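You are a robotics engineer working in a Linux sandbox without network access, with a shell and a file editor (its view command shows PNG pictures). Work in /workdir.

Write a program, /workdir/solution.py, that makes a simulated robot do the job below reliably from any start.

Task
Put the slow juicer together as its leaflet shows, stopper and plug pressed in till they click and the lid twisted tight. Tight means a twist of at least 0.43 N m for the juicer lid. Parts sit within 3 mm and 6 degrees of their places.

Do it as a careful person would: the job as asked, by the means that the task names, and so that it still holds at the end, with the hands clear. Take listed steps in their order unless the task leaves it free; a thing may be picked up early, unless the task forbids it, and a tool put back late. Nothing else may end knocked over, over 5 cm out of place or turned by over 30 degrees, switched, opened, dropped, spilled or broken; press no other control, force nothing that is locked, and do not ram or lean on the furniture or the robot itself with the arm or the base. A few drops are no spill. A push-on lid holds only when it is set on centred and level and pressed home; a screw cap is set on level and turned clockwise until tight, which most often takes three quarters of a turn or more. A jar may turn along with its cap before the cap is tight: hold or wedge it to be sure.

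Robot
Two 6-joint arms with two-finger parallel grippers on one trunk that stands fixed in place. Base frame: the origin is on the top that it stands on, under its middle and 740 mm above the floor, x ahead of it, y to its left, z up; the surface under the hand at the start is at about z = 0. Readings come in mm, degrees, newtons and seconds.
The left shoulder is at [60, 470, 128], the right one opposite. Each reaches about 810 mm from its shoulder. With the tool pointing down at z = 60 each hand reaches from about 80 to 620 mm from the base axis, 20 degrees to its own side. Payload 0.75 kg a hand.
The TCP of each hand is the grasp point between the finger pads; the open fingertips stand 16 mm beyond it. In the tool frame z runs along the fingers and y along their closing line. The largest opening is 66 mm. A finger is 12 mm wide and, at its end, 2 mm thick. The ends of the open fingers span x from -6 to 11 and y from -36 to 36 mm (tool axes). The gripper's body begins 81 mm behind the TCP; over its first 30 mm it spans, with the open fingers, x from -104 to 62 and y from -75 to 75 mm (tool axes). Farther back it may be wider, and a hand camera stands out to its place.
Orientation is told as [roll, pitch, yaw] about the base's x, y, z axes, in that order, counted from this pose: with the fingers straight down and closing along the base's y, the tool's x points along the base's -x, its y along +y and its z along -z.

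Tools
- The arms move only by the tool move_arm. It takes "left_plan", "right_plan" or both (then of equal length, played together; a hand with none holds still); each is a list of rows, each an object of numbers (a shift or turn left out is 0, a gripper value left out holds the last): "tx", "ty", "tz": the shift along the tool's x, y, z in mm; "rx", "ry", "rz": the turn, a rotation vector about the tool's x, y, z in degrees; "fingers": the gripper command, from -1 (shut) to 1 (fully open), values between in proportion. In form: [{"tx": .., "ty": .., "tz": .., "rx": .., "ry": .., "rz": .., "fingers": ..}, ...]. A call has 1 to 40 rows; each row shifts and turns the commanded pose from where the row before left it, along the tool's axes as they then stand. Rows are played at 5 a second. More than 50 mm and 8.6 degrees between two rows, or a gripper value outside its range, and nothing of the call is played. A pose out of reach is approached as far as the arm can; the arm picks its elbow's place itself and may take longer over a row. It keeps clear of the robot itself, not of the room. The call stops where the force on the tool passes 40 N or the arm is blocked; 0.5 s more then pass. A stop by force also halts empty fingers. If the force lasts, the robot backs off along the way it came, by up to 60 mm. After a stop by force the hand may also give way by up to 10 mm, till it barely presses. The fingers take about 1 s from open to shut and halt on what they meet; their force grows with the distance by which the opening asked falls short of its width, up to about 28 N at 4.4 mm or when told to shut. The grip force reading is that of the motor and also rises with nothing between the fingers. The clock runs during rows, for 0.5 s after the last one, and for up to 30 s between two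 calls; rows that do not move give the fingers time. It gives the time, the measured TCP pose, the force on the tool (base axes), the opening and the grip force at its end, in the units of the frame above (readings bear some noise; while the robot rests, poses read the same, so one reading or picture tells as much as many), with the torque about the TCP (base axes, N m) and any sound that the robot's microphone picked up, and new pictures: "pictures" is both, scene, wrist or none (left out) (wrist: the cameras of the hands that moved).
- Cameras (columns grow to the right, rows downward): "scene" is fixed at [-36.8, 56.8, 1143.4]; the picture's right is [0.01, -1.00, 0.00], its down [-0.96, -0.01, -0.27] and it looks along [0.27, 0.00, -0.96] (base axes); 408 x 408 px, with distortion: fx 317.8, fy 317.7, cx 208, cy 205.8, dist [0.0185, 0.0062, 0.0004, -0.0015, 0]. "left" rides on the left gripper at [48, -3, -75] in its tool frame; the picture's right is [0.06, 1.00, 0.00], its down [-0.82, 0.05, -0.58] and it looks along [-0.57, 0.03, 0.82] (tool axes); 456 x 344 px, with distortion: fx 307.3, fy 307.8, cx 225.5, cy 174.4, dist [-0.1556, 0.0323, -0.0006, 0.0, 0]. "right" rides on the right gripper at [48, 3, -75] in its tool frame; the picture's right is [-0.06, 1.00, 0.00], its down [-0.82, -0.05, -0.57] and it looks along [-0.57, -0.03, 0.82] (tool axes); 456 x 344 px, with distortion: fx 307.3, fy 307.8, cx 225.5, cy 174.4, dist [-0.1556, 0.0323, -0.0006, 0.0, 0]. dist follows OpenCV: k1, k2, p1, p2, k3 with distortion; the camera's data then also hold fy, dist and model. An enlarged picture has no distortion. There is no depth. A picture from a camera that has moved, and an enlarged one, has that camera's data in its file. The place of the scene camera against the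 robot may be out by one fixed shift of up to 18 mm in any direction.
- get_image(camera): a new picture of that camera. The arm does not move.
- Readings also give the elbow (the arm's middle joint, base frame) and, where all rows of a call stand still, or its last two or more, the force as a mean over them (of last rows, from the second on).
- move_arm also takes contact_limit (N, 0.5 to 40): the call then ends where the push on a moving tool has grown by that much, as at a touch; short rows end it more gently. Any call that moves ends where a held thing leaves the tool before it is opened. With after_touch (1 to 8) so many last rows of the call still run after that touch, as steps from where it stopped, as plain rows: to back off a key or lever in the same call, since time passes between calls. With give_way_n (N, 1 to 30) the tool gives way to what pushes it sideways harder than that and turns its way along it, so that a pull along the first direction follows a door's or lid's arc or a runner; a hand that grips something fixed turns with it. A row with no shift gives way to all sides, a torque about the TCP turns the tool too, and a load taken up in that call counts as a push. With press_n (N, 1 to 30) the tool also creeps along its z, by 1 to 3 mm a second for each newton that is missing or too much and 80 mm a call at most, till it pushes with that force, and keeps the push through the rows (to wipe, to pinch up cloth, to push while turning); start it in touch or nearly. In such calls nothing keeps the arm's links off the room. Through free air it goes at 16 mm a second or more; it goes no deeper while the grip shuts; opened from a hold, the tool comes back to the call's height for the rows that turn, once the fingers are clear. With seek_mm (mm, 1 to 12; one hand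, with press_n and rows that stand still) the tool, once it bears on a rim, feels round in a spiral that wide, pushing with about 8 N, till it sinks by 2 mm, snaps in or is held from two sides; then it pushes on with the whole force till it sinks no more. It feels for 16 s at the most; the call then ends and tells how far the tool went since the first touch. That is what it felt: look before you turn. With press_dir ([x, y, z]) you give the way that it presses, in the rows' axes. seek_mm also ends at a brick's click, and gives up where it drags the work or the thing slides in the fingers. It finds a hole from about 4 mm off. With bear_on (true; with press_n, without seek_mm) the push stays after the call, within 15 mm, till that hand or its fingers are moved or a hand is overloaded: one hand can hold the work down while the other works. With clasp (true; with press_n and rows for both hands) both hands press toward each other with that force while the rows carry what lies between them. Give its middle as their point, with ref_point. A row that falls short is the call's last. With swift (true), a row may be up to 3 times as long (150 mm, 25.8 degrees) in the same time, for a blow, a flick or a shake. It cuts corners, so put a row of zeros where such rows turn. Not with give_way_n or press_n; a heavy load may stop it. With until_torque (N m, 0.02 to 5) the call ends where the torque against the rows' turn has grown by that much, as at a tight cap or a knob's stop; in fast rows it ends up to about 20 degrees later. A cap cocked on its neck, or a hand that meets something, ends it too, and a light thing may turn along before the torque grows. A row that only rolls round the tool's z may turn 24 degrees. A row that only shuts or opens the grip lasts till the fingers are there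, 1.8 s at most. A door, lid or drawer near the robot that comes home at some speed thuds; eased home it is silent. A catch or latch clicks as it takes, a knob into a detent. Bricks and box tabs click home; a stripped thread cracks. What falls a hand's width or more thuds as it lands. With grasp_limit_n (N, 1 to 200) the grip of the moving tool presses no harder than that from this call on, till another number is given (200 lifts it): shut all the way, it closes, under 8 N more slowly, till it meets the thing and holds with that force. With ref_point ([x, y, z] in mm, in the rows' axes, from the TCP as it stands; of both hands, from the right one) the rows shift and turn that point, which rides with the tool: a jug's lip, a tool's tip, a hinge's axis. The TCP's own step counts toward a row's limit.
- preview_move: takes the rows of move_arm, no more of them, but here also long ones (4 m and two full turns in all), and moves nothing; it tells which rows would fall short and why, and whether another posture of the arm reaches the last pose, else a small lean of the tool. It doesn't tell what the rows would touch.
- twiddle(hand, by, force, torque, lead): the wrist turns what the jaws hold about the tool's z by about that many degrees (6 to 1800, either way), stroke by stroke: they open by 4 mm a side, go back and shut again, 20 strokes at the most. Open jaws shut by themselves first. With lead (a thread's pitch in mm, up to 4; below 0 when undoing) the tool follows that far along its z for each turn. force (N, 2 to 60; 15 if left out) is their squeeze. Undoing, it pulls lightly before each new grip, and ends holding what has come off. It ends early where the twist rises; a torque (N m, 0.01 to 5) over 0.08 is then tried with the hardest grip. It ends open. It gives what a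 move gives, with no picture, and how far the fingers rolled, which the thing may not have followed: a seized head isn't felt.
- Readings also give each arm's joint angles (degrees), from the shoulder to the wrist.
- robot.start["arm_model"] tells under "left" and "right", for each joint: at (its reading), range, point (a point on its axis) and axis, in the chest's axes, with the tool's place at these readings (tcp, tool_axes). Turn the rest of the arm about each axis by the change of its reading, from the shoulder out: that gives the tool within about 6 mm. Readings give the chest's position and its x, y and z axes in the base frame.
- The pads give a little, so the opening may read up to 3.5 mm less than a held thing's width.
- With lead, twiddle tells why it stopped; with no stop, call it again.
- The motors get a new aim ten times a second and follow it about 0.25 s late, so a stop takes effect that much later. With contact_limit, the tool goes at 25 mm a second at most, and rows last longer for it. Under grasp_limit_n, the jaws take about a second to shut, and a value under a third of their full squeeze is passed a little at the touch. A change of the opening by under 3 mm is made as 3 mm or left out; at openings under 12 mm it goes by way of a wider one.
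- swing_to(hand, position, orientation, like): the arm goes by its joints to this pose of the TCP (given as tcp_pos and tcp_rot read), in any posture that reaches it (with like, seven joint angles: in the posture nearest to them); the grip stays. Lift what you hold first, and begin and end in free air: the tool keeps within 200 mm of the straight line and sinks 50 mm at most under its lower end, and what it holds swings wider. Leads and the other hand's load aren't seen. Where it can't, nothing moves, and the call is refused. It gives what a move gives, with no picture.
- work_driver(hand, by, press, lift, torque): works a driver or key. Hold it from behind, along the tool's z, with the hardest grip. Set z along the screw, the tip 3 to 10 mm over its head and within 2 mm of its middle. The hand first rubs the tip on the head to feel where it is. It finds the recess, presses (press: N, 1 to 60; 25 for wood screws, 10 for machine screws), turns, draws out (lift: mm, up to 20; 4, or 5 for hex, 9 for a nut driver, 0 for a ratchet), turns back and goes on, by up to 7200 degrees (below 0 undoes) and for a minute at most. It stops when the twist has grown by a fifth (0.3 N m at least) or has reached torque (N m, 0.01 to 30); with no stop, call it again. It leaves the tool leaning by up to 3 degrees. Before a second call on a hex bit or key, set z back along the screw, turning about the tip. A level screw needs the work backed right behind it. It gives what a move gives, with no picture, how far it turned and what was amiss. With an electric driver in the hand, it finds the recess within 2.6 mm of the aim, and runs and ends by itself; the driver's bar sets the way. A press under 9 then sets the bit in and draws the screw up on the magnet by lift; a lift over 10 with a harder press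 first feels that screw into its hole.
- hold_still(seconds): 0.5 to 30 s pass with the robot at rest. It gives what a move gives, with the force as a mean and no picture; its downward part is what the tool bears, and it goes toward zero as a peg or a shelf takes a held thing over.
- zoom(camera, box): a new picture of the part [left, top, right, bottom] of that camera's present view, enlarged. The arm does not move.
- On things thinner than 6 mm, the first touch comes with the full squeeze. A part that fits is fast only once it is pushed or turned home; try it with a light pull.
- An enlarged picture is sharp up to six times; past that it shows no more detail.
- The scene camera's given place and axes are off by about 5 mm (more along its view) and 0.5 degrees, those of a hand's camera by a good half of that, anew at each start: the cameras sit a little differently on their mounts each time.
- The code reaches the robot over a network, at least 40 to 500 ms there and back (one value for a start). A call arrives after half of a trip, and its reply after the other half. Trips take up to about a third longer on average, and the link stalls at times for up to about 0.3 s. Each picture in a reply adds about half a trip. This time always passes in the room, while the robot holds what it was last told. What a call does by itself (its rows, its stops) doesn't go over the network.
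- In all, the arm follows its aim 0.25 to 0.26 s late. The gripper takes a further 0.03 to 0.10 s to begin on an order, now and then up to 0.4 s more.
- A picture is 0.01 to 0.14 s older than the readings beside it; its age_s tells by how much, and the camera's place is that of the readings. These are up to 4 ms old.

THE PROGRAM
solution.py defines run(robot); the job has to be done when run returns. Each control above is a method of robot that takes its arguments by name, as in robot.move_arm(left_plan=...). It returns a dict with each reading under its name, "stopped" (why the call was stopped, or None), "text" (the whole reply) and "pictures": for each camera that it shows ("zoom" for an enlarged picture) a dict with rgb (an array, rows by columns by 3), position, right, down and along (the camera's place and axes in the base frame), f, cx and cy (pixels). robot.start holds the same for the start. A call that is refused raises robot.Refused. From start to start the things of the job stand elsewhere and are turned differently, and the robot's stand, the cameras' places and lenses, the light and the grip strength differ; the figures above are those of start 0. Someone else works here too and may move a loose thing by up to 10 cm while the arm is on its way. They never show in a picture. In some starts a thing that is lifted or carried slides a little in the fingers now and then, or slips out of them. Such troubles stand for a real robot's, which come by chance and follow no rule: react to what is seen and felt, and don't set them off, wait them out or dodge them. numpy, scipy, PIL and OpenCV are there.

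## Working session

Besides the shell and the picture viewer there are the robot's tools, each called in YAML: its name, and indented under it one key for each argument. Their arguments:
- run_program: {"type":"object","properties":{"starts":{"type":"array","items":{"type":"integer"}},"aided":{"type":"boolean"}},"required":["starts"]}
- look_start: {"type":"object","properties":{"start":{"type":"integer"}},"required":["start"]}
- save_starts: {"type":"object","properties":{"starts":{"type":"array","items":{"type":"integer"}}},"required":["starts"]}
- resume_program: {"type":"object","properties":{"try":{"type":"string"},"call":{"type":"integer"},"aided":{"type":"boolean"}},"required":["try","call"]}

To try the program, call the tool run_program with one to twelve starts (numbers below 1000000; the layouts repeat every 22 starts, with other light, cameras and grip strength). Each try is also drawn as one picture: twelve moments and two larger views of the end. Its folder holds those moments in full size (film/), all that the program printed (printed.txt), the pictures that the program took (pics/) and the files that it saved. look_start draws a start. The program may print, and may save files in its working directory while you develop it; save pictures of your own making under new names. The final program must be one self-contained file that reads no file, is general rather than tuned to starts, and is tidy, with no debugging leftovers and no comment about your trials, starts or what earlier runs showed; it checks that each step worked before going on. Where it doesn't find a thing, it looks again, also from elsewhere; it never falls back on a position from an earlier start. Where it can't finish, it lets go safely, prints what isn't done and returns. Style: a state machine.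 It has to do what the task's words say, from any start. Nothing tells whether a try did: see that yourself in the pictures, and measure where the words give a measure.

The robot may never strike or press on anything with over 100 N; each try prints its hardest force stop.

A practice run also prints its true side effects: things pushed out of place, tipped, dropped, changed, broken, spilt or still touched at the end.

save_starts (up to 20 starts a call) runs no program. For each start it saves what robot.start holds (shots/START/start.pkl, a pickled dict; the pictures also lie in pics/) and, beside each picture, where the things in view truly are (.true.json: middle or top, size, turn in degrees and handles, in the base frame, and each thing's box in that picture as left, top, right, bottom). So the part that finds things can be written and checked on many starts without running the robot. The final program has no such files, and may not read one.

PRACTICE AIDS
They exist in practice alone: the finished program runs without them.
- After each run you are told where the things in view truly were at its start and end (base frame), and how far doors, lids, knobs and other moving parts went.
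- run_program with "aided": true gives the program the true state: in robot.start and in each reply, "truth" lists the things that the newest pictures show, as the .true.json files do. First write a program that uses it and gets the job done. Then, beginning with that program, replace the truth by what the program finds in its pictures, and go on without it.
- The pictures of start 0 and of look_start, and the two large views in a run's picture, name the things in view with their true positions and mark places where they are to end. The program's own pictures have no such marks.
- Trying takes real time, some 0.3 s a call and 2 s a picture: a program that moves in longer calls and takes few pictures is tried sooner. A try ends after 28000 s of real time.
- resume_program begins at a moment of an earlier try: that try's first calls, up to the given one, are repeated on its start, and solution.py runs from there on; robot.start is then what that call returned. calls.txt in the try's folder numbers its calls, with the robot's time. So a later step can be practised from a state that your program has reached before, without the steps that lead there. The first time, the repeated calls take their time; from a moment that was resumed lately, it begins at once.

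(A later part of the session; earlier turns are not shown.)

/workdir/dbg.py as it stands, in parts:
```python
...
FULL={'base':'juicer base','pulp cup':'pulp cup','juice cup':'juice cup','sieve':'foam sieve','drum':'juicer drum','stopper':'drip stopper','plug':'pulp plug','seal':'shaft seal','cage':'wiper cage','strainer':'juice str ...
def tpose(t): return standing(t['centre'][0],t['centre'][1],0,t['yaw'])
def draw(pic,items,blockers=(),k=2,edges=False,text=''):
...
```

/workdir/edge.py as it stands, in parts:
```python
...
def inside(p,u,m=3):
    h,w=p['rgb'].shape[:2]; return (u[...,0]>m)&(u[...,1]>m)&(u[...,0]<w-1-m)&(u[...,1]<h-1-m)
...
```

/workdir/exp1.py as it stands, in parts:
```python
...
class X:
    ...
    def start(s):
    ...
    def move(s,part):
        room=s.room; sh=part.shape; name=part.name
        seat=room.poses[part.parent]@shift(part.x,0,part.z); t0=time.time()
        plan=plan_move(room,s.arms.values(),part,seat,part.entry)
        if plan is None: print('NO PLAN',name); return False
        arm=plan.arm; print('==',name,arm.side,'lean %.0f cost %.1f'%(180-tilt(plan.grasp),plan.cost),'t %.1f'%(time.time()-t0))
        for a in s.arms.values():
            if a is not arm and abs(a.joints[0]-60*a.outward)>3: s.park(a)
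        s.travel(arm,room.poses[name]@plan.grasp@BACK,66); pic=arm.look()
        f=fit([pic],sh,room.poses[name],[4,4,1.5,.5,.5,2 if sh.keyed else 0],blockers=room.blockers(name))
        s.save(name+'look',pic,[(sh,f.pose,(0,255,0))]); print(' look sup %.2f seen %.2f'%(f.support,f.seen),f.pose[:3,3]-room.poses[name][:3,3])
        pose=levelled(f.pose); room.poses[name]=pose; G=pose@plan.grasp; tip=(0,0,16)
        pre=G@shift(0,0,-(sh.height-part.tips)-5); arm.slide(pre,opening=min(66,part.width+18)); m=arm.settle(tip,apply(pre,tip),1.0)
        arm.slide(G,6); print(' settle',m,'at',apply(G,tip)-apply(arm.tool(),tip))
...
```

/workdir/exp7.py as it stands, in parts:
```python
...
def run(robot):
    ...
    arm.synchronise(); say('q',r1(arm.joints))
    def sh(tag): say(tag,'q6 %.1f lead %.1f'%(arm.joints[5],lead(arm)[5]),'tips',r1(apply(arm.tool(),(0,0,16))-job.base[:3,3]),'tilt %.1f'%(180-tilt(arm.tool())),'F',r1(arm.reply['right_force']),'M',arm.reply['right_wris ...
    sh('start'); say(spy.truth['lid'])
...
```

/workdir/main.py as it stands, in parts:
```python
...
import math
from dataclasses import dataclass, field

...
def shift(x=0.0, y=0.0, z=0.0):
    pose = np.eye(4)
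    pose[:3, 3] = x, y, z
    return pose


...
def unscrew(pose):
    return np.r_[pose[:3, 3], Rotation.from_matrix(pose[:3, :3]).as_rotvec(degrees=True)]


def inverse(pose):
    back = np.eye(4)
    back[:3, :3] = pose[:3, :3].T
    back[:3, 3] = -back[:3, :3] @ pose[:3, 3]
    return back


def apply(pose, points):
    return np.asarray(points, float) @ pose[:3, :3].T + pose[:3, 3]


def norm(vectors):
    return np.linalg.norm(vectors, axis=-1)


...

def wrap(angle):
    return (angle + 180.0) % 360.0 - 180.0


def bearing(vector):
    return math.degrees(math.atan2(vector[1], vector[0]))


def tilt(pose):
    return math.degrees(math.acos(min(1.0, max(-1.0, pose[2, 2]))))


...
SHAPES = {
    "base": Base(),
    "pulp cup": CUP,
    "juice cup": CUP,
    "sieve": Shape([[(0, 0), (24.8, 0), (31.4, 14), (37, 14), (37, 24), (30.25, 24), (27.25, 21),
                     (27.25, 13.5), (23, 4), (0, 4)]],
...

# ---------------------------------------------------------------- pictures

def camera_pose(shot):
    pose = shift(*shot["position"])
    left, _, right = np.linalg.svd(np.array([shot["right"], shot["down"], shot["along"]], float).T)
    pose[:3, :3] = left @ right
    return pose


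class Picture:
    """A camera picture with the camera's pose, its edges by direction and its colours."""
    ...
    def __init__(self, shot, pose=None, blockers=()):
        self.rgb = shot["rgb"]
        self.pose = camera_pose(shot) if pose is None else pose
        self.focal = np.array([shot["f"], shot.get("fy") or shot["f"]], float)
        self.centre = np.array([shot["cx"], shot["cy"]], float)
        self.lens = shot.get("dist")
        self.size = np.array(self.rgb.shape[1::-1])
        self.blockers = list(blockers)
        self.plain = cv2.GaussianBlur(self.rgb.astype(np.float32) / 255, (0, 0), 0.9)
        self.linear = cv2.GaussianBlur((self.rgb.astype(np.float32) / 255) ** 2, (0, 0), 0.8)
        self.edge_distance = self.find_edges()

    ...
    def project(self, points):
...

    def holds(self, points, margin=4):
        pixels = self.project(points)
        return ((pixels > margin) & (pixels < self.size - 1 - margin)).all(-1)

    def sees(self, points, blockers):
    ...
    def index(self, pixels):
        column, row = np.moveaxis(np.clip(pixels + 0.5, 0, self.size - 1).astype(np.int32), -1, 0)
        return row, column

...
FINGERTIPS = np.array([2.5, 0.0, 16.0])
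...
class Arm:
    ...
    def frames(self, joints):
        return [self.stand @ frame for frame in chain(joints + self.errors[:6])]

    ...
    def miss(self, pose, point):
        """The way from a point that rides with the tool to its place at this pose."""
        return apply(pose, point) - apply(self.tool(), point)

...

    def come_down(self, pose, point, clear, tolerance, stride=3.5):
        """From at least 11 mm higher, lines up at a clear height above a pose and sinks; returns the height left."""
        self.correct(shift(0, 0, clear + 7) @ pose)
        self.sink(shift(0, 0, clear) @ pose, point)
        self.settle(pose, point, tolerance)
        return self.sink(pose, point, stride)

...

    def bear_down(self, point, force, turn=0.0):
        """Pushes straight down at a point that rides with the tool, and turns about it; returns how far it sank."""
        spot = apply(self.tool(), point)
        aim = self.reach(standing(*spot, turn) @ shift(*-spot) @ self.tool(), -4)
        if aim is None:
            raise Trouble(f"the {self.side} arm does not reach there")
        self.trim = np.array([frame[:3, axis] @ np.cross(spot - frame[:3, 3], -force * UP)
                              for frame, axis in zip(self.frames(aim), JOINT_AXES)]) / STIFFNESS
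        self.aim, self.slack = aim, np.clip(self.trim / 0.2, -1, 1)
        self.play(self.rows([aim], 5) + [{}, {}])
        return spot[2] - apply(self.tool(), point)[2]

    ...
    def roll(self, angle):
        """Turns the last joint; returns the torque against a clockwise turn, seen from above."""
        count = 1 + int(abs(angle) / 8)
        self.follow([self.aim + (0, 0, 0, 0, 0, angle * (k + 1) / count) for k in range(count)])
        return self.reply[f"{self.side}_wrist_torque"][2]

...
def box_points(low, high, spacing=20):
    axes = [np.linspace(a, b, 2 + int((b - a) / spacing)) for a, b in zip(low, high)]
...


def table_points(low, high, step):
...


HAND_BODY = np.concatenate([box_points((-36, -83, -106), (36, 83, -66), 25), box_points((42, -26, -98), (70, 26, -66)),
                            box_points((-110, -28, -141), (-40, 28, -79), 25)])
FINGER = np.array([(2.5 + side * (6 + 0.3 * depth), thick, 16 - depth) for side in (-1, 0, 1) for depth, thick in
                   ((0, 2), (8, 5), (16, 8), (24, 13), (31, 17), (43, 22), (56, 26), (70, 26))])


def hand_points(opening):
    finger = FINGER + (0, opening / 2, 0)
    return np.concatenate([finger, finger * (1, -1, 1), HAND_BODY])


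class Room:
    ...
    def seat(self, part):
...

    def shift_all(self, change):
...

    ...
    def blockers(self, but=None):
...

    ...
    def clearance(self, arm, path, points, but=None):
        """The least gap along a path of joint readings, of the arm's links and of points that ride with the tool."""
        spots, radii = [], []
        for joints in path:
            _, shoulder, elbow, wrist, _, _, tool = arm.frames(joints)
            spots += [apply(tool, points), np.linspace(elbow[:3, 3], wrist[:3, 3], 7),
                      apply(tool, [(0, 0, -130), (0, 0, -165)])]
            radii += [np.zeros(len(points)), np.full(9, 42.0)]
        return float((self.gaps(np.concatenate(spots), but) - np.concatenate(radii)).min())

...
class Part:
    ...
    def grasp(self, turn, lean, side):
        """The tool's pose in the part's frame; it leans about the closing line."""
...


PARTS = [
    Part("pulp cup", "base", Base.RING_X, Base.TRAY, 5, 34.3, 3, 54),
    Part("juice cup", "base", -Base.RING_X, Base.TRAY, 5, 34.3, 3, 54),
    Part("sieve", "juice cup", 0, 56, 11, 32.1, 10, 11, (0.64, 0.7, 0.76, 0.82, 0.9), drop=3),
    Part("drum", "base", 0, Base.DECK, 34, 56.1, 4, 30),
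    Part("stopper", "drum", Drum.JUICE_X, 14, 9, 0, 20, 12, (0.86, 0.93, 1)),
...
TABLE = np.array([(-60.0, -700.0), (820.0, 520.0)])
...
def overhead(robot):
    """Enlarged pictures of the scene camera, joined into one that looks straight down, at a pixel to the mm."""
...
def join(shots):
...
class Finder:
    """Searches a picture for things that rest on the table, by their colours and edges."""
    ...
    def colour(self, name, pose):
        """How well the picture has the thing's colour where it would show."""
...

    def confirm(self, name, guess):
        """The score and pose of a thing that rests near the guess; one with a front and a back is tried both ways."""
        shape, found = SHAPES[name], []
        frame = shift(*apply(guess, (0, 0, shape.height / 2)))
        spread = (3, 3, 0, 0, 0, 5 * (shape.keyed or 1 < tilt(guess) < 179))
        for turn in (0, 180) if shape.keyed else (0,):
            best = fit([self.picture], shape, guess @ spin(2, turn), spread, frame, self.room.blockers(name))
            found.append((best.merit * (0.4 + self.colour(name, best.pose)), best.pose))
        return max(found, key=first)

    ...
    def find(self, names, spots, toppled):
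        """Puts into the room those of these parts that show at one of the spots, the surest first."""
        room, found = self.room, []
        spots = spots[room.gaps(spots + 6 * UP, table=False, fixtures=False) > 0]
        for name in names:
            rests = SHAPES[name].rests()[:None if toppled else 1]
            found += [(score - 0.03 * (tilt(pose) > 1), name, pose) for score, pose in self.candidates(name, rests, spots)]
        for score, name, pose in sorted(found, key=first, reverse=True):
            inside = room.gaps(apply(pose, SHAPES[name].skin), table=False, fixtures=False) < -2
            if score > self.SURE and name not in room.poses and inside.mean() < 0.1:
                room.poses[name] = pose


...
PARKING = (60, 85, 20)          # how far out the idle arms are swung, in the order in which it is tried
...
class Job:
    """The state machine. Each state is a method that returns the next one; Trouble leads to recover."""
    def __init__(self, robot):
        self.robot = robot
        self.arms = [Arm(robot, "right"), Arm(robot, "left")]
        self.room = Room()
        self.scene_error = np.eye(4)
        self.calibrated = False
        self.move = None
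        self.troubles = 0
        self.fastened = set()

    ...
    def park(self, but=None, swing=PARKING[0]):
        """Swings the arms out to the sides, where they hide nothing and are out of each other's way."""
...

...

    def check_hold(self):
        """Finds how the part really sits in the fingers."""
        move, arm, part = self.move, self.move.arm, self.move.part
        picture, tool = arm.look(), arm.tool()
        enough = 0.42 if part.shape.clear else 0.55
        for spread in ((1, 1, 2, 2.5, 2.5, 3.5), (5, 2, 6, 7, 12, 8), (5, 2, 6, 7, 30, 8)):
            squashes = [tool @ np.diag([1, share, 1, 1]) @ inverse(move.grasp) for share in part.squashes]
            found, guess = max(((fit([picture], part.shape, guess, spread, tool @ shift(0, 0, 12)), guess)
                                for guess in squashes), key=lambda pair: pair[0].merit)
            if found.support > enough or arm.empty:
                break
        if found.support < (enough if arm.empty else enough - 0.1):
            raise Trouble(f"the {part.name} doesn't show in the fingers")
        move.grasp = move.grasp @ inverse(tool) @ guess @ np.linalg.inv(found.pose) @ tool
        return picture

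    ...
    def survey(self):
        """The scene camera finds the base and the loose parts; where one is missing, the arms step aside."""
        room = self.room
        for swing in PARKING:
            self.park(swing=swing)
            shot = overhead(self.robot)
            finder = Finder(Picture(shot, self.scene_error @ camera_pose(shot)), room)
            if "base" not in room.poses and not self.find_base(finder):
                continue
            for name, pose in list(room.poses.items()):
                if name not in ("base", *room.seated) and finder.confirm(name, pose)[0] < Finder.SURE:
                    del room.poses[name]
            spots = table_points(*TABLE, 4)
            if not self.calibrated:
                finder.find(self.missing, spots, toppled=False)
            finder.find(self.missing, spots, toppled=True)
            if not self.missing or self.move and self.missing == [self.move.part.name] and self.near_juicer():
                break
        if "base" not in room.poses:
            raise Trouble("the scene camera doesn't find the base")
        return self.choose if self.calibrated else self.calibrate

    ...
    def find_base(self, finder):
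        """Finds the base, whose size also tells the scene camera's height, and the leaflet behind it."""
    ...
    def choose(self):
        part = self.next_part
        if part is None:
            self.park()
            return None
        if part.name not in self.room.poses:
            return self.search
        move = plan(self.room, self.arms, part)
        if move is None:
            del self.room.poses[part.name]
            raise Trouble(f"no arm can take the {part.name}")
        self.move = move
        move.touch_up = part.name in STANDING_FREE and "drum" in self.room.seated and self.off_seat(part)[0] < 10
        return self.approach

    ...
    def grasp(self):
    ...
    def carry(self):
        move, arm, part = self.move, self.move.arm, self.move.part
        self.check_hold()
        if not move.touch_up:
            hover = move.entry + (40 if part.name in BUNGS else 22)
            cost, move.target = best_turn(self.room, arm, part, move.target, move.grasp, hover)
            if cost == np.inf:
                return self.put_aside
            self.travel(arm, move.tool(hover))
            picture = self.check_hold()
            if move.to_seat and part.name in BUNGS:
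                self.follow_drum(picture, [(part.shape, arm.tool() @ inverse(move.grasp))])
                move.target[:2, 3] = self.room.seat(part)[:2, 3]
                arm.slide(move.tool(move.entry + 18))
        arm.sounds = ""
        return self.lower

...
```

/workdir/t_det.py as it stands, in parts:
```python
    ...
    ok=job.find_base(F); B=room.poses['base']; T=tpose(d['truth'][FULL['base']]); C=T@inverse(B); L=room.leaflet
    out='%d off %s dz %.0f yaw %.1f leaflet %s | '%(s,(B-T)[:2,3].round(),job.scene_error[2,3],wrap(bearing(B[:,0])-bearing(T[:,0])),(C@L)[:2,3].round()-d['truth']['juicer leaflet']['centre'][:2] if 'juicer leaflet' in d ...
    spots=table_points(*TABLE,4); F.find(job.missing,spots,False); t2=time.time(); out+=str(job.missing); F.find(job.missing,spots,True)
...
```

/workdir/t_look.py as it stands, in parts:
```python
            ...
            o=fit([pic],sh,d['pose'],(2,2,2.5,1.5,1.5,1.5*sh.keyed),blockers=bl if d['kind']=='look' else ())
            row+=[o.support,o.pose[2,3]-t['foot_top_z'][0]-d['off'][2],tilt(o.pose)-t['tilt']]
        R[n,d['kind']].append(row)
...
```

View /workdir/tmp/a.png

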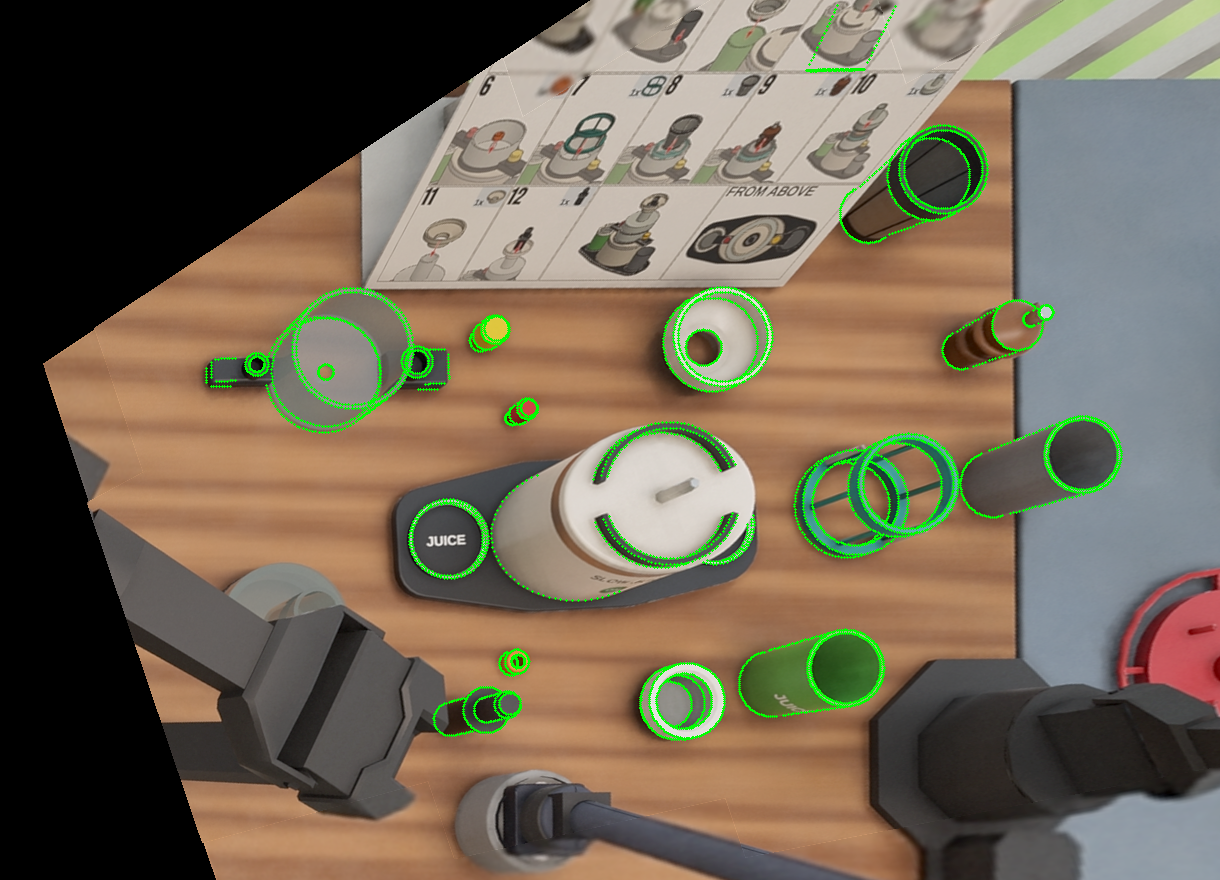

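```bash
cd /workdir; python - <<'E'
import re
def sub(f,a,b,c=1):
    s=open(f).read(); assert s.count(a)>=1,(f,a); open(f,'w').write(s.replace(a,b) if c==0 else s.replace(a,b,c))
sub('src/c_vision.py','''        self.blockers = list(blockers)
''','''        self.blockers = list(blockers)
        self.hidden = np.zeros(self.rgb.shape[:2], np.uint8)
''')
sub('src/c_vision.py','''    def holds(self, points, margin=4):
        pixels = self.project(points)
        return ((pixels > margin) & (pixels < self.size - 1 - margin)).all(-1)
''','''    def hide(self, corners):
        """Leaves out what lies behind the body with these corners."""
        cv2.fillConvexPoly(self.hidden, cv2.convexHull(self.project(corners).astype(np.int32)), 1)

    def holds(self, points, margin=4):
        pixels = self.project(points)
        return ((pixels > margin) & (pixels < self.size - 1 - margin)).all(-1) & (self.hidden[self.index(pixels)] == 0)
''')
sub('src/e_room.py','''def hand_points(opening):
    finger = FINGER + (0, opening / 2, 0)
    return np.concatenate([finger, finger * (1, -1, 1), HAND_BODY])
''','''SHEET = np.array([(x, y, z) for x, z in ((-97, 0), (40, 270), (100, 0)) for y in (-205, 205)], float)


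def hand_points(opening):
    finger = FINGER + (0, opening / 2, 0)
    return np.concatenate([finger, finger * (1, -1, 1), HAND_BODY])


def bodies(arm):
    """The corners of an arm's links and hand."""
    _, shoulder, elbow, wrist, _, _, tool = arm.frames(arm.joints)
    joints = [frame[:3, 3] for frame in (shoulder, elbow, wrist, tool @ shift(0, 0, -100))]
    cube = box_points((-35,) * 3, (35,) * 3, 100)
    return [np.r_[a + cube, b + cube] for a, b in zip(joints, joints[1:])] + [apply(tool, hand_points(arm.opening))]
''')
sub('src/e_room.py','''(70, 26))])


SHEET''','''(70, 26))])
SHEET''')
sub('src/e_room.py','''            _, shoulder, elbow, wrist, _, _, tool = arm.frames(joints)
            spots''','''            _, _, elbow, wrist, _, _, tool = arm.frames(joints)
            spots''')
sub('src/h_job.py','''        for swing in PARKING:
            self.park(swing=swing)
            shot = overhead(self.robot)
            finder = Finder(Picture(shot, self.scene_error @ camera_pose(shot)), room)
            if "base" not in room.poses and not self.find_base(finder):
                continue
            for name, pose in list(room.poses.items()):
                if name not in ("base", *room.seated) and finder.confirm(name, pose)[0] < Finder.SURE:
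                    del room.poses[name]
            spots = table_points(*TABLE, 4)
            if not self.calibrated:
                finder.find(self.missing, spots, toppled=False)
            finder.find(self.missing, spots, toppled=True)
''','''        for swing in np.roll(PARKING, -self.troubles):
            self.park(swing=swing)
            shot = overhead(self.robot)
            picture = Picture(shot, self.scene_error @ camera_pose(shot))
            picture.hidden[shot["rgb"].max(2) == 0] = 1
            for corners in bodies(self.arms[0]) + bodies(self.arms[1]):
                picture.hide(corners)
            finder = Finder(picture, room)
            if "base" not in room.poses and not self.find_base(finder):
                continue
            picture.hide(apply(room.leaflet, SHEET))
            for name, pose in list(room.poses.items()):
                if name not in ("base", *room.seated) and finder.in_view(name, pose):
                    if finder.confirm(name, pose)[0] < Finder.SURE:
                        del room.poses[name]
            finder.find(self.missing, table_points(*TABLE, 4), toppled=self.calibrated)
''')
sub('src/g_scene.py','''    def confirm(self, name, guess):''','''    def in_view(self, name, pose):
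        return self.picture.holds(apply(pose, SHAPES[name].skin)).mean() > 0.6

    def confirm(self, name, guess):''')
sub('src/g_scene.py','''            if score > self.SURE and name not in room.poses and inside.mean() < 0.1:''','''            if score > self.SURE and name not in room.poses and inside.mean() < 0.1 and self.in_view(name, pose):''')
sub('src/h_job.py','''        move, arm, part = self.move, self.move.arm, self.move.part
        pose = arm.tool()
        corner''','''        arm, part = self.move.arm, self.move.part
        pose = arm.tool()
        corner''')
sub('src/a_maths.py','from dataclasses import dataclass, field','from dataclasses import dataclass')
sub('src/a_maths.py','''def wrap(angle):
    return (angle + 180.0) % 360.0 - 180.0


''','')
E
echo 'def wrap(a): return (a+180.)%360.-180.' >> dbg.py; ./build.sh; python lint.py
cat > dev.py <<'E'
import main, os, time, sys, functools
from dbg import *
SHORT={v:k for k,v in FULL.items()}
def r1(v): return '['+' '.join('%.1f'%x for x in np.ravel(v))+']'
def say(*a): open('log.txt','a').write(' '.join(str(x) for x in a)+'\n')
class Spy:
    def __init__(s,r): s._r=r; s.start=r.start; s.Refused=r.Refused; s.n=0; s.truth={}; s.job=None; s.t=0; s.take(r.start); s.fill()
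    def fill(s):
        s.start=dict(s.start); s.start['pictures']=dict(s.start.get('pictures') or {})
        for c in('scene','left','right'):
            if c not in s.start['pictures']: s.start['pictures'][c]=s.get_image(camera=c)['pictures'][c]
    def take(s,r):
        for t in r.get('truth') or []:
            n=SHORT.get(t['name'],t['name']); o=s.truth.get(n); m=s.job and s.job.move
            if n in FULL and o and (norm(np.array(t['centre'])-o['ref'])>1.8) and not (m and m.part.name==n and m.holding): say('    [%d] MOVED'%s.n,n,r1(o['ref']),r1(t['centre']),t['tilt']); o=None
            t['ref']=t['centre'] if o is None or (m and m.part.name==n and m.holding) else o['ref']; s.truth[n]=t
    def __getattr__(s,name):
        def f(**k):
            r=getattr(s._r,name)(**k); s.n+=1; s.take(r); s.t=r.get('time_s',s.t)
            if r.get('heard') or r.get('stopped'): say('    [%d]'%s.n,r.get('heard'),r.get('stopped'))
            return r
        return f
def tr(spy,n):
    t=spy.truth.get(n); return t and 'T%s z%.0f tilt %s yaw %.0f'%(r1(t['centre'][:2]),t['foot_top_z'][0],t['tilt'],t['yaw'])
class Dev(Job):
    cache=True; k=0; resumed=False
    def save(s,tag,pic,items,text='',k=2):
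        s.k+=1; cv2.imwrite(f'd{s.k:03d}_{tag.replace(" ","")}.jpg',draw(pic,items,text=text,k=k),[1,80])
    def key(s): return '/workdir/tmp/cal3_%s.pkl'%'_'.join('%.0f'%v for v in s.robot.start['pictures']['scene']['position'])
    def survey(s):
        if s.robot.start['time_s']>5 and not s.calibrated:
            c=pickle.load(open(s.key(),'rb')); s.load(c); s.robot.get_image(camera='scene'); s.room.poses={'base':c['base']}; gone=True
            for p in PARTS[::-1]:
                t=s.robot.truth.get(p.name)
                if t is not None and (p.name in s.unseated or t['foot_top_z'][0]<8): continue
                if t is None and gone: continue
                gone=False; s.room.seated.add(p.name)
            for p in PARTS:
                if p.name in s.room.seated: s.room.poses[p.name]=s.room.seat(p)
            say('resumed',s.room.seated)
        return Job.survey(s)
    unseated=()
    def load(s,c):
        for a,e in zip(s.arms,c['errors']): a.calibrate(e)
        s.scene_error=c['scene_error']; s.room.leaflet=c['leaflet']; s.calibrated=True; s.C=c['C']
    def calibrate(s):
        if s.cache and os.path.exists(s.key()):
            c=pickle.load(open(s.key(),'rb')); s.room.shift_all(c['base']@inverse(s.room.poses['base'])); s.load(c); return s.survey
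        nxt=Job.calibrate(s); B=s.room.poses['base']
        if 'base' in s.robot.truth: s.C=tpose(s.robot.truth['base'])@inverse(B)
        say(' off',r1(B[:2,3]-(s.C@B)[:2,3]),'yaw %.1f'%bearing(s.C[:,0]),*[r1(a.errors) for a in s.arms])
        pickle.dump(dict(errors=[a.errors for a in s.arms],base=B,C=s.C,scene_error=s.scene_error,leaflet=s.room.leaflet),open(s.key(),'wb')); return nxt
PU=[]
def PUSH(arm):
    t='P '+' '.join('%.0f'%v for v in PU); PU.clear(); return t
def install(job,spy):
    fit0=main.fit; job.fits=[]
    def fit1(pics,shape,guess,spread,frame=None,blockers=(),tries=3):
        f=fit0(pics,shape,guess,spread,frame,blockers,tries); job.fits.append((pics[0],shape,guess,f)); del job.fits[:-20]; return f
    main.fit=fit1
    def wrap_(obj,name,after):
        f=getattr(obj,name)
        @functools.wraps(f)
        def g(*a,**k):
            job.fits.clear() if name in('locate','check_hold') else 0
            b=job.move and job.move.grasp.copy()
            try: r=f(*a,**k)
            except Exception as e:
                if name=='check_hold' and job.fits: after(None,a,k,b)
                raise
            after(r,a,k,b); return r
        setattr(obj,name,g)
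    def mid(n,P): return r1(apply(job.C@P,(0,0,SHAPES[n].height/2))[:2])+' z%.1f'%P[2,3]
    def a_locate(r,a,k,b):
        pic,shape,guess,f=job.fits[-1]; job.save(a[1]+'_look',pic,[(shape,f.pose,(0,255,0))],'%.2f'%f.support)
        say('  look',a[1],'' if r is not None else 'FAILED','sup %.2f seen %.2f col %.2f'%(f.support,f.seen,Finder(pic,job.room).colour(a[1],f.pose)),r1(f.pose[:3,3]-a[2][:3,3]),'at',mid(a[1],f.pose),'tilt %.1f'%tilt(f.pose),tr(spy,a[1])); keep('look',a[1],pic,f.pose,guess=guess,spread=a[3])
    def a_hold(r,a,k,b):
        m=job.move; pic,shape,guess,f=max(job.fits[-len(m.part.squashes):],key=lambda t:t[3].merit); job.save(m.part.name+'_hold',pic,[(shape,f.pose,(0,255,0))],'%.2f'%f.support)
        P=m.arm.tool()@inverse(m.grasp)
        say('  hold sup %.2f seen %.2f k %.2f n %d'%(f.support,f.seen,np.linalg.det(guess),len(job.fits)),r1(unscrew(shift(0,0,-12)@inverse(m.grasp)@b@shift(0,0,12))),'open',m.arm.opening,'tilt %.1f'%tilt(P),'at',mid(m.part.name,P),tr(spy,m.part.name))
        keep('hold',m.part.name,pic,f.pose,grasp=b)
    def keep(kind,name,pic,pose,**more):
        pickle.dump(dict(kind=kind,name=name,rgb=pic.rgb,cam=pic.pose,focal=pic.focal,centre=pic.centre,lens=pic.lens,fingers=(pic.blockers[0][0].half*2,pic.blockers[0][1]),pose=pose,poses=dict(job.room.poses),seated=set(job.room.seated),truth=dict(spy.truth),C=job.C,**more),open('p%03d.pkl'%job.k,'wb'))
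    def a_drum(r,a,k,b):
        pic,shape,G,g=job.fits[-1]; job.save('spouts',pic,[(shape,g.pose,(0,255,0))],'%.2f'%g.support); m=job.move; B=job.room.poses['base']
        say('     spouts sup %.2f seen %.2f'%(g.support,g.seen),r1((g.pose-B)[:2,3]),'yaw %.1f'%(bearing(g.pose[:,0])-bearing(B[:,0])),tr(spy,'drum'))
    wrap_(job,'follow_drum',a_drum)
    wrap_(job,'locate',a_locate); wrap_(job,'check_hold',a_hold)
    find0=Finder.find
    def find1(F,names,spots,toppled):
        names=list(names); find0(F,names,spots,toppled); R=job.room
        say('  find',toppled,'missing',job.missing,*(['\n    %s %.2f at %s tilt %.0f %s'%(n,F.confirm(n,R.poses[n])[0],mid(n,R.poses[n]),tilt(R.poses[n]),tr(spy,n)) for n in names if n in R.poses] if len(names)<13 else []))
        pic=F.picture; rgb=pic.rgb; pic.rgb=(rgb*(1-.4*pic.hidden[...,None])).astype(np.uint8)
        job.save('find',pic,[(SHAPES[n],p,(0,255,0)) for n,p in R.poses.items()],k=1 if pic.size[0]>600 else 2); pic.rgb=rgb
        if names and job.calibrated: pickle.dump(dict(kind='find',names=names,rgb=pic.rgb,cam=pic.pose,focal=pic.focal,centre=pic.centre,lens=pic.lens,hidden=pic.hidden,poses=dict(R.poses),seated=set(R.seated),leaflet=R.leaflet,truth=dict(spy.truth),C=job.C),open('f%03d.pkl'%job.k,'wb'))
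    Finder.find=find1
    for arm in job.arms:
        def a_motion(name,arm=arm):
            def after(r,a,k,b):
                m=job.move
                if name=='bear_down' and a[1]==0 or name=='sink' and sys._getframe(2).f_code.co_name=='come_down': return
                if m and m.holding: say('   [%d]'%spy.n,name,a[1:] if name=='bear_down' else '','%.1f'%(r or 0),'foot',r1(-arm.miss(m.tool(),m.foot)),'tilt %.1f'%tilt(arm.tool()@inverse(m.grasp)),r1(arm.reply[arm.side+'_force']),arm.opening,PUSH(arm))
                elif name=='bear_down': say('   [%d]'%spy.n,name,a[1:],'%.1f'%r,'tips',r1(apply(arm.tool(),FINGERTIPS)-m.target[:3,3]),r1(arm.reply[arm.side+'_force']))
                else: say('   [%d]'%spy.n,name,r1(-arm.miss(a[0],a[1])),PUSH(arm))
            return after
        for name in('come_down','bear_down','sink'): wrap_(arm,name,a_motion(name))
        def a_press(r,a,k,b,arm=arm): say('   [%d] press'%spy.n,a[0],'tips',r1(apply(arm.tool(),FINGERTIPS)-job.room.seat(job.move.part)[:3,3]),'elbow %.0f'%arm.joints[2],r1(arm.reply[arm.side+'_force']),arm.opening)
        def a_roll(r,a,k,b,arm=arm):
            if r>0.2 or a[0]<0: say('   [%d] roll %.0f'%(spy.n,a[0]),r,'q6 %.0f'%arm.joints[5],tr(spy,'lid'))
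        wrap_(arm,'press',a_press); wrap_(arm,'roll',a_roll)
        def pushing(point,arm=arm,f=arm.pushing):
            v=f(point); PU.append(v); return v
        arm.pushing=pushing
    def state(name):
        f=getattr(job,name)
        @functools.wraps(f)
        def g():
            m=job.move
            if name=='approach': say('==',m.part.name,m.arm.side,'lean %.0f cost %.1f'%(180-tilt(m.grasp),m.cost),'' if m.to_seat else 'RELAY '+r1(m.target[:2,3]),'TOUCHUP'*m.touch_up,'call',spy.n,'t %.0f real %.0f'%(spy.t,time.time()-T0))
            elif name not in('choose','grasp','carry','lower','release','verify','accept'): say(' >',name,'call',spy.n,'t %.0f real %.0f'%(spy.t,time.time()-T0))
            if name=='choose' and job.until and job.until in job.room.seated: return None
            try: return f()
            except Exception as e: say(' TROUBLE',name,e); raise
        setattr(job,name,g)
    for name in STATES:
        if hasattr(job,name): state(name)
    main.print=lambda *a: (say(' PRINT',*a) if not str(a[0]).startswith('Not') and str(a[0]).startswith('verify') else 0,print(*a))
STATES='survey calibrate choose approach grasp carry lower release click tighten verify accept recover push_seal search put_aside give_up'.split()
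def run(robot,**opt):
    global T0; T0=time.time()
    spy=Spy(robot); job=spy.job=Dev(spy); job.C=np.eye(4); job.until=None; job.__dict__.update(opt); install(job,spy)
    try: job.run()
    finally:
        spy.get_image(camera='scene'); say('END t %.0f real %.0f calls %d'%(spy.t,time.time()-T0,spy.n))
        for n in FULL: say('  ',n,tr(spy,n))
E
```

```text
unused local arc in __init__
unused local x in __init__
unused local cube in bodies
unused local random in route
unused globals set()
unused attrs set()
long []
```

run_program:
  starts: [4,6,7]
  aided: true

```text
start 4: the program crashed; ended at 631 s after 353 calls; force stops 0; side effects: none; picture: runs/025_start4/film.png
truly, at the start (base frame, mm): juicer base middle [289.0, -67.0, 69.0], turned -87.0 degrees; juice cup middle [140.0, -271.0, 35.0], turned -119.0 degrees; pulp cup middle [340.0, -497.0, 35.0], turned 97.0 degrees; foam sieve middle [119.0, -164.0, 12.0], turned 83.0 degrees; juicer drum middle [454.0, 179.0, 25.0], turned -89.0 degrees; shaft seal middle [163.0, -9.0, 5.0], turned 30.0 degrees; wiper cage middle [320.0, -349.0, 28.0], turned -144.0 degrees; juice strainer middle [613.0, -373.0, 33.0], turned -140.0 degrees; juicer auger middle [475.0, -465.0, 35.0], turned -180.0 degrees; feed hopper middle [471.0, -191.0, 18.0], turned -91.0 degrees; food pusher middle [107.0, 53.0, 40.0], turned -22.0 degrees; drip stopper middle [409.0, -12.0, 11.0], turned 149.0 degrees; pulp plug middle [487.0, 20.0, 11.0], turned 94.0 degrees; juicer lid middle [191.0, 239.0, 46.0], turned -87.0 degrees; juicer leaflet middle [634.0, -70.0, 133.0], turned -90.0 degrees
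truly, at the end (base frame, mm): juicer base middle [289.0, -67.0, 69.0], turned -87.0 degrees; juice cup middle [281.0, 64.0, 47.0], turned -102.0 degrees; pulp cup middle [294.0, -199.0, 47.0], turned 160.0 degrees; foam sieve middle [281.0, 63.0, 80.0], turned 83.0 degrees; juicer drum middle [289.0, -68.0, 130.0], turned -87.0 degrees; shaft seal middle [163.0, -9.0, 5.0], turned 30.0 degrees; wiper cage middle [320.0, -349.0, 28.0], turned -144.0 degrees; juice strainer middle [613.0, -373.0, 33.0], turned -140.0 degrees; juicer auger middle [475.0, -465.0, 35.0], turned -180.0 degrees; feed hopper middle [471.0, -191.0, 18.0], turned -91.0 degrees; food pusher middle [107.0, 53.0, 40.0], turned -22.0 degrees; drip stopper middle [285.0, 10.0, 130.0], turned -177.0 degrees; pulp plug middle [294.0, -147.0, 130.0], turned 143.0 degrees; juicer lid middle [191.0, 239.0, 46.0], turned -87.0 degrees; puzzle board middle [310.0, 810.0, 33.0], turned -90.0 degrees; juicer leaflet middle [634.0, -70.0, 133.0], turned -90.0 degrees
Traceback (most recent call last):
  File "/workdir/dev.py", line 132, in run
    try: job.run()
         ~~~~~~~^^
  File "/workdir/main.py", line 1281, in run
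    state = state()
  File "/workdir/dev.py", line 119, in g
    if name=='approach': say('==',m.part.name,m.arm.side,'lean %.0f cost %.1f'%(180-tilt(m.grasp),m.cost),'' if m.to_seat else 'RELAY '+r1(m.target[:2,3]),'TOUCHUP'*m.touch_up,'call',spy.n,'t %.0f real %.0f'%(spy.t,time.time()-T0))
                                                                                                                                                           ~~~~~~~~~^~~~~~~~~~~
TypeError: can't multiply sequence by non-int of type 'numpy.bool'

start 6: the program crashed; ended at 540 s after 280 calls; force stops 0; side effects: none; picture: runs/025_start6/film.png
truly, at the start (base frame, mm): juicer base middle [308.0, -78.0, 69.0], turned -95.0 degrees; juice cup middle [243.0, -341.0, 35.0], turned -164.0 degrees; pulp cup middle [266.0, -469.0, 35.0], turned -45.0 degrees; foam sieve middle [73.0, -282.0, 12.0], turned 161.0 degrees; juicer drum middle [452.0, 251.0, 25.0], turned -89.0 degrees; shaft seal middle [168.0, 23.0, 5.0], turned 114.0 degrees; wiper cage middle [380.0, -338.0, 28.0], turned -90.0 degrees; juice strainer middle [582.0, -395.0, 33.0], turned 74.0 degrees; juicer auger middle [457.0, -447.0, 35.0], turned 132.0 degrees; feed hopper middle [463.0, -217.0, 18.0], turned -88.0 degrees; food pusher middle [461.0, -81.0, 40.0], turned -88.0 degrees; drip stopper middle [115.0, -6.0, 11.0], turned 151.0 degrees; pulp plug middle [77.0, -107.0, 11.0], turned 120.0 degrees; juicer lid middle [231.0, 205.0, 46.0], turned 80.0 degrees; puzzle slider middle [325.0, 480.0, 14.0], turned -90.0 degrees; puzzle slider middle [325.0, 565.0, 14.0], turned -90.0 degrees
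truly, at the end (base frame, mm): juicer base middle [308.0, -78.0, 69.0], turned -95.0 degrees; juice cup middle [318.0, 52.0, 47.0], turned -109.0 degrees; pulp cup middle [297.0, -211.0, 47.0], turned -5.0 degrees; foam sieve middle [318.0, 52.0, 80.0], turned 175.0 degrees; juicer drum middle [308.0, -78.0, 130.0], turned -95.0 degrees; shaft seal middle [168.0, 23.0, 5.0], turned 114.0 degrees; wiper cage middle [380.0, -338.0, 28.0], turned -90.0 degrees; juice strainer middle [582.0, -395.0, 33.0], turned 74.0 degrees; juicer auger middle [457.0, -447.0, 35.0], turned 132.0 degrees; feed hopper middle [463.0, -217.0, 18.0], turned -88.0 degrees; food pusher middle [461.0, -81.0, 40.0], turned -88.0 degrees; drip stopper middle [314.0, 0.0, 130.0], turned -167.0 degrees; pulp plug middle [301.0, -157.0, 130.0], turned 117.0 degrees; juicer lid middle [231.0, 205.0, 46.0], turned 80.0 degrees; juicer leaflet middle [634.0, -70.0, 133.0], turned -90.0 degrees
Traceback (most recent call last):
  File "/workdir/dev.py", line 132, in run
    try: job.run()
         ~~~~~~~^^
  File "/workdir/main.py", line 1281, in run
    state = state()
  File "/workdir/dev.py", line 119, in g
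    if name=='approach': say('==',m.part.name,m.arm.side,'lean %.0f cost %.1f'%(180-tilt(m.grasp),m.cost),'' if m.to_seat else 'RELAY '+r1(m.target[:2,3]),'TOUCHUP'*m.touch_up,'call',spy.n,'t %.0f real %.0f'%(spy.t,time.time()-T0))
                                                                                                                                                           ~~~~~~~~~^~~~~~~~~~~
TypeError: can't multiply sequence by non-int of type 'numpy.bool'

start 7: the program ran to its end; ended at 545 s after 225 calls; force stops 0; side effects: none; picture: runs/025_start7/film.png
truly, at the start (base frame, mm): juicer base middle [348.0, -46.0, 69.0], turned -87.0 degrees; juice cup middle [297.0, -338.0, 35.0], turned -91.0 degrees; pulp cup middle [313.0, -457.0, 35.0], turned -117.0 degrees; foam sieve middle [108.0, -203.0, 12.0], turned 71.0 degrees; juicer drum middle [515.0, 170.0, 25.0], turned -87.0 degrees; shaft seal middle [128.0, 64.0, 5.0], turned -92.0 degrees; wiper cage middle [478.0, -370.0, 28.0], turned -91.0 degrees; juice strainer middle [521.0, -48.0, 33.0], turned 21.0 degrees; juicer auger middle [618.0, -402.0, 35.0], turned 68.0 degrees; feed hopper middle [515.0, -206.0, 18.0], turned -76.0 degrees; food pusher middle [203.0, 36.0, 40.0], turned 2.0 degrees; drip stopper middle [231.0, -187.0, 11.0], turned -174.0 degrees; pulp plug middle [226.0, 107.0, 11.0], turned -62.0 degrees; juicer lid middle [343.0, 314.0, 46.0], turned 128.0 degrees; juicer leaflet middle [688.0, -57.0, 133.0], turned -90.0 degrees
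truly, at the end (base frame, mm): juicer base middle [348.0, -46.0, 69.0], turned -87.0 degrees; juice cup middle [341.0, 85.0, 47.0], turned -73.0 degrees; pulp cup middle [355.0, -177.0, 47.0], turned -67.0 degrees; foam sieve middle [108.0, -203.0, 12.0], turned 71.0 degrees; juicer drum middle [515.0, 170.0, 25.0], turned -87.0 degrees; shaft seal middle [128.0, 64.0, 5.0], turned -92.0 degrees; wiper cage middle [478.0, -370.0, 28.0], turned -91.0 degrees; juice strainer middle [521.0, -48.0, 33.0], turned 21.0 degrees; juicer auger middle [618.0, -402.0, 35.0], turned 68.0 degrees; feed hopper middle [515.0, -206.0, 18.0], turned -76.0 degrees; food pusher middle [203.0, 36.0, 40.0], turned 2.0 degrees; drip stopper middle [231.0, -187.0, 11.0], turned -174.0 degrees; pulp plug middle [226.0, 107.0, 11.0], turned -62.0 degrees; juicer lid middle [343.0, 314.0, 46.0], turned 128.0 degrees; feeder cover middle [200.0, -715.0, 15.0], turned -90.0 degrees; nectar basin middle [200.0, -950.0, 34.0], turned -90.0 degrees
approach: the sieve is not where it was
approach: the sieve is not where it was
approach: the sieve is not where it was
approach: the sieve is not where it was
approach: the sieve is not where it was
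approach: the sieve is not where it was
approach: the sieve is not where it was
approach: the sieve is not where it was
approach: the sieve is not where it was
Not done: the sieve is not in its place.
Not done: the drum is not in its place.
Not done: the stopper is not in its place.
Not done: the plug is not in its place.
Not done: the seal is not in its place.
Not done: the cage is not in its place.
Not done: the strainer is not in its place.
Not done: the auger is not in its place.
Not done: the lid is not in its place.
Not done: the hopper is not in its place.
Not done: the pusher is not in its place.
```

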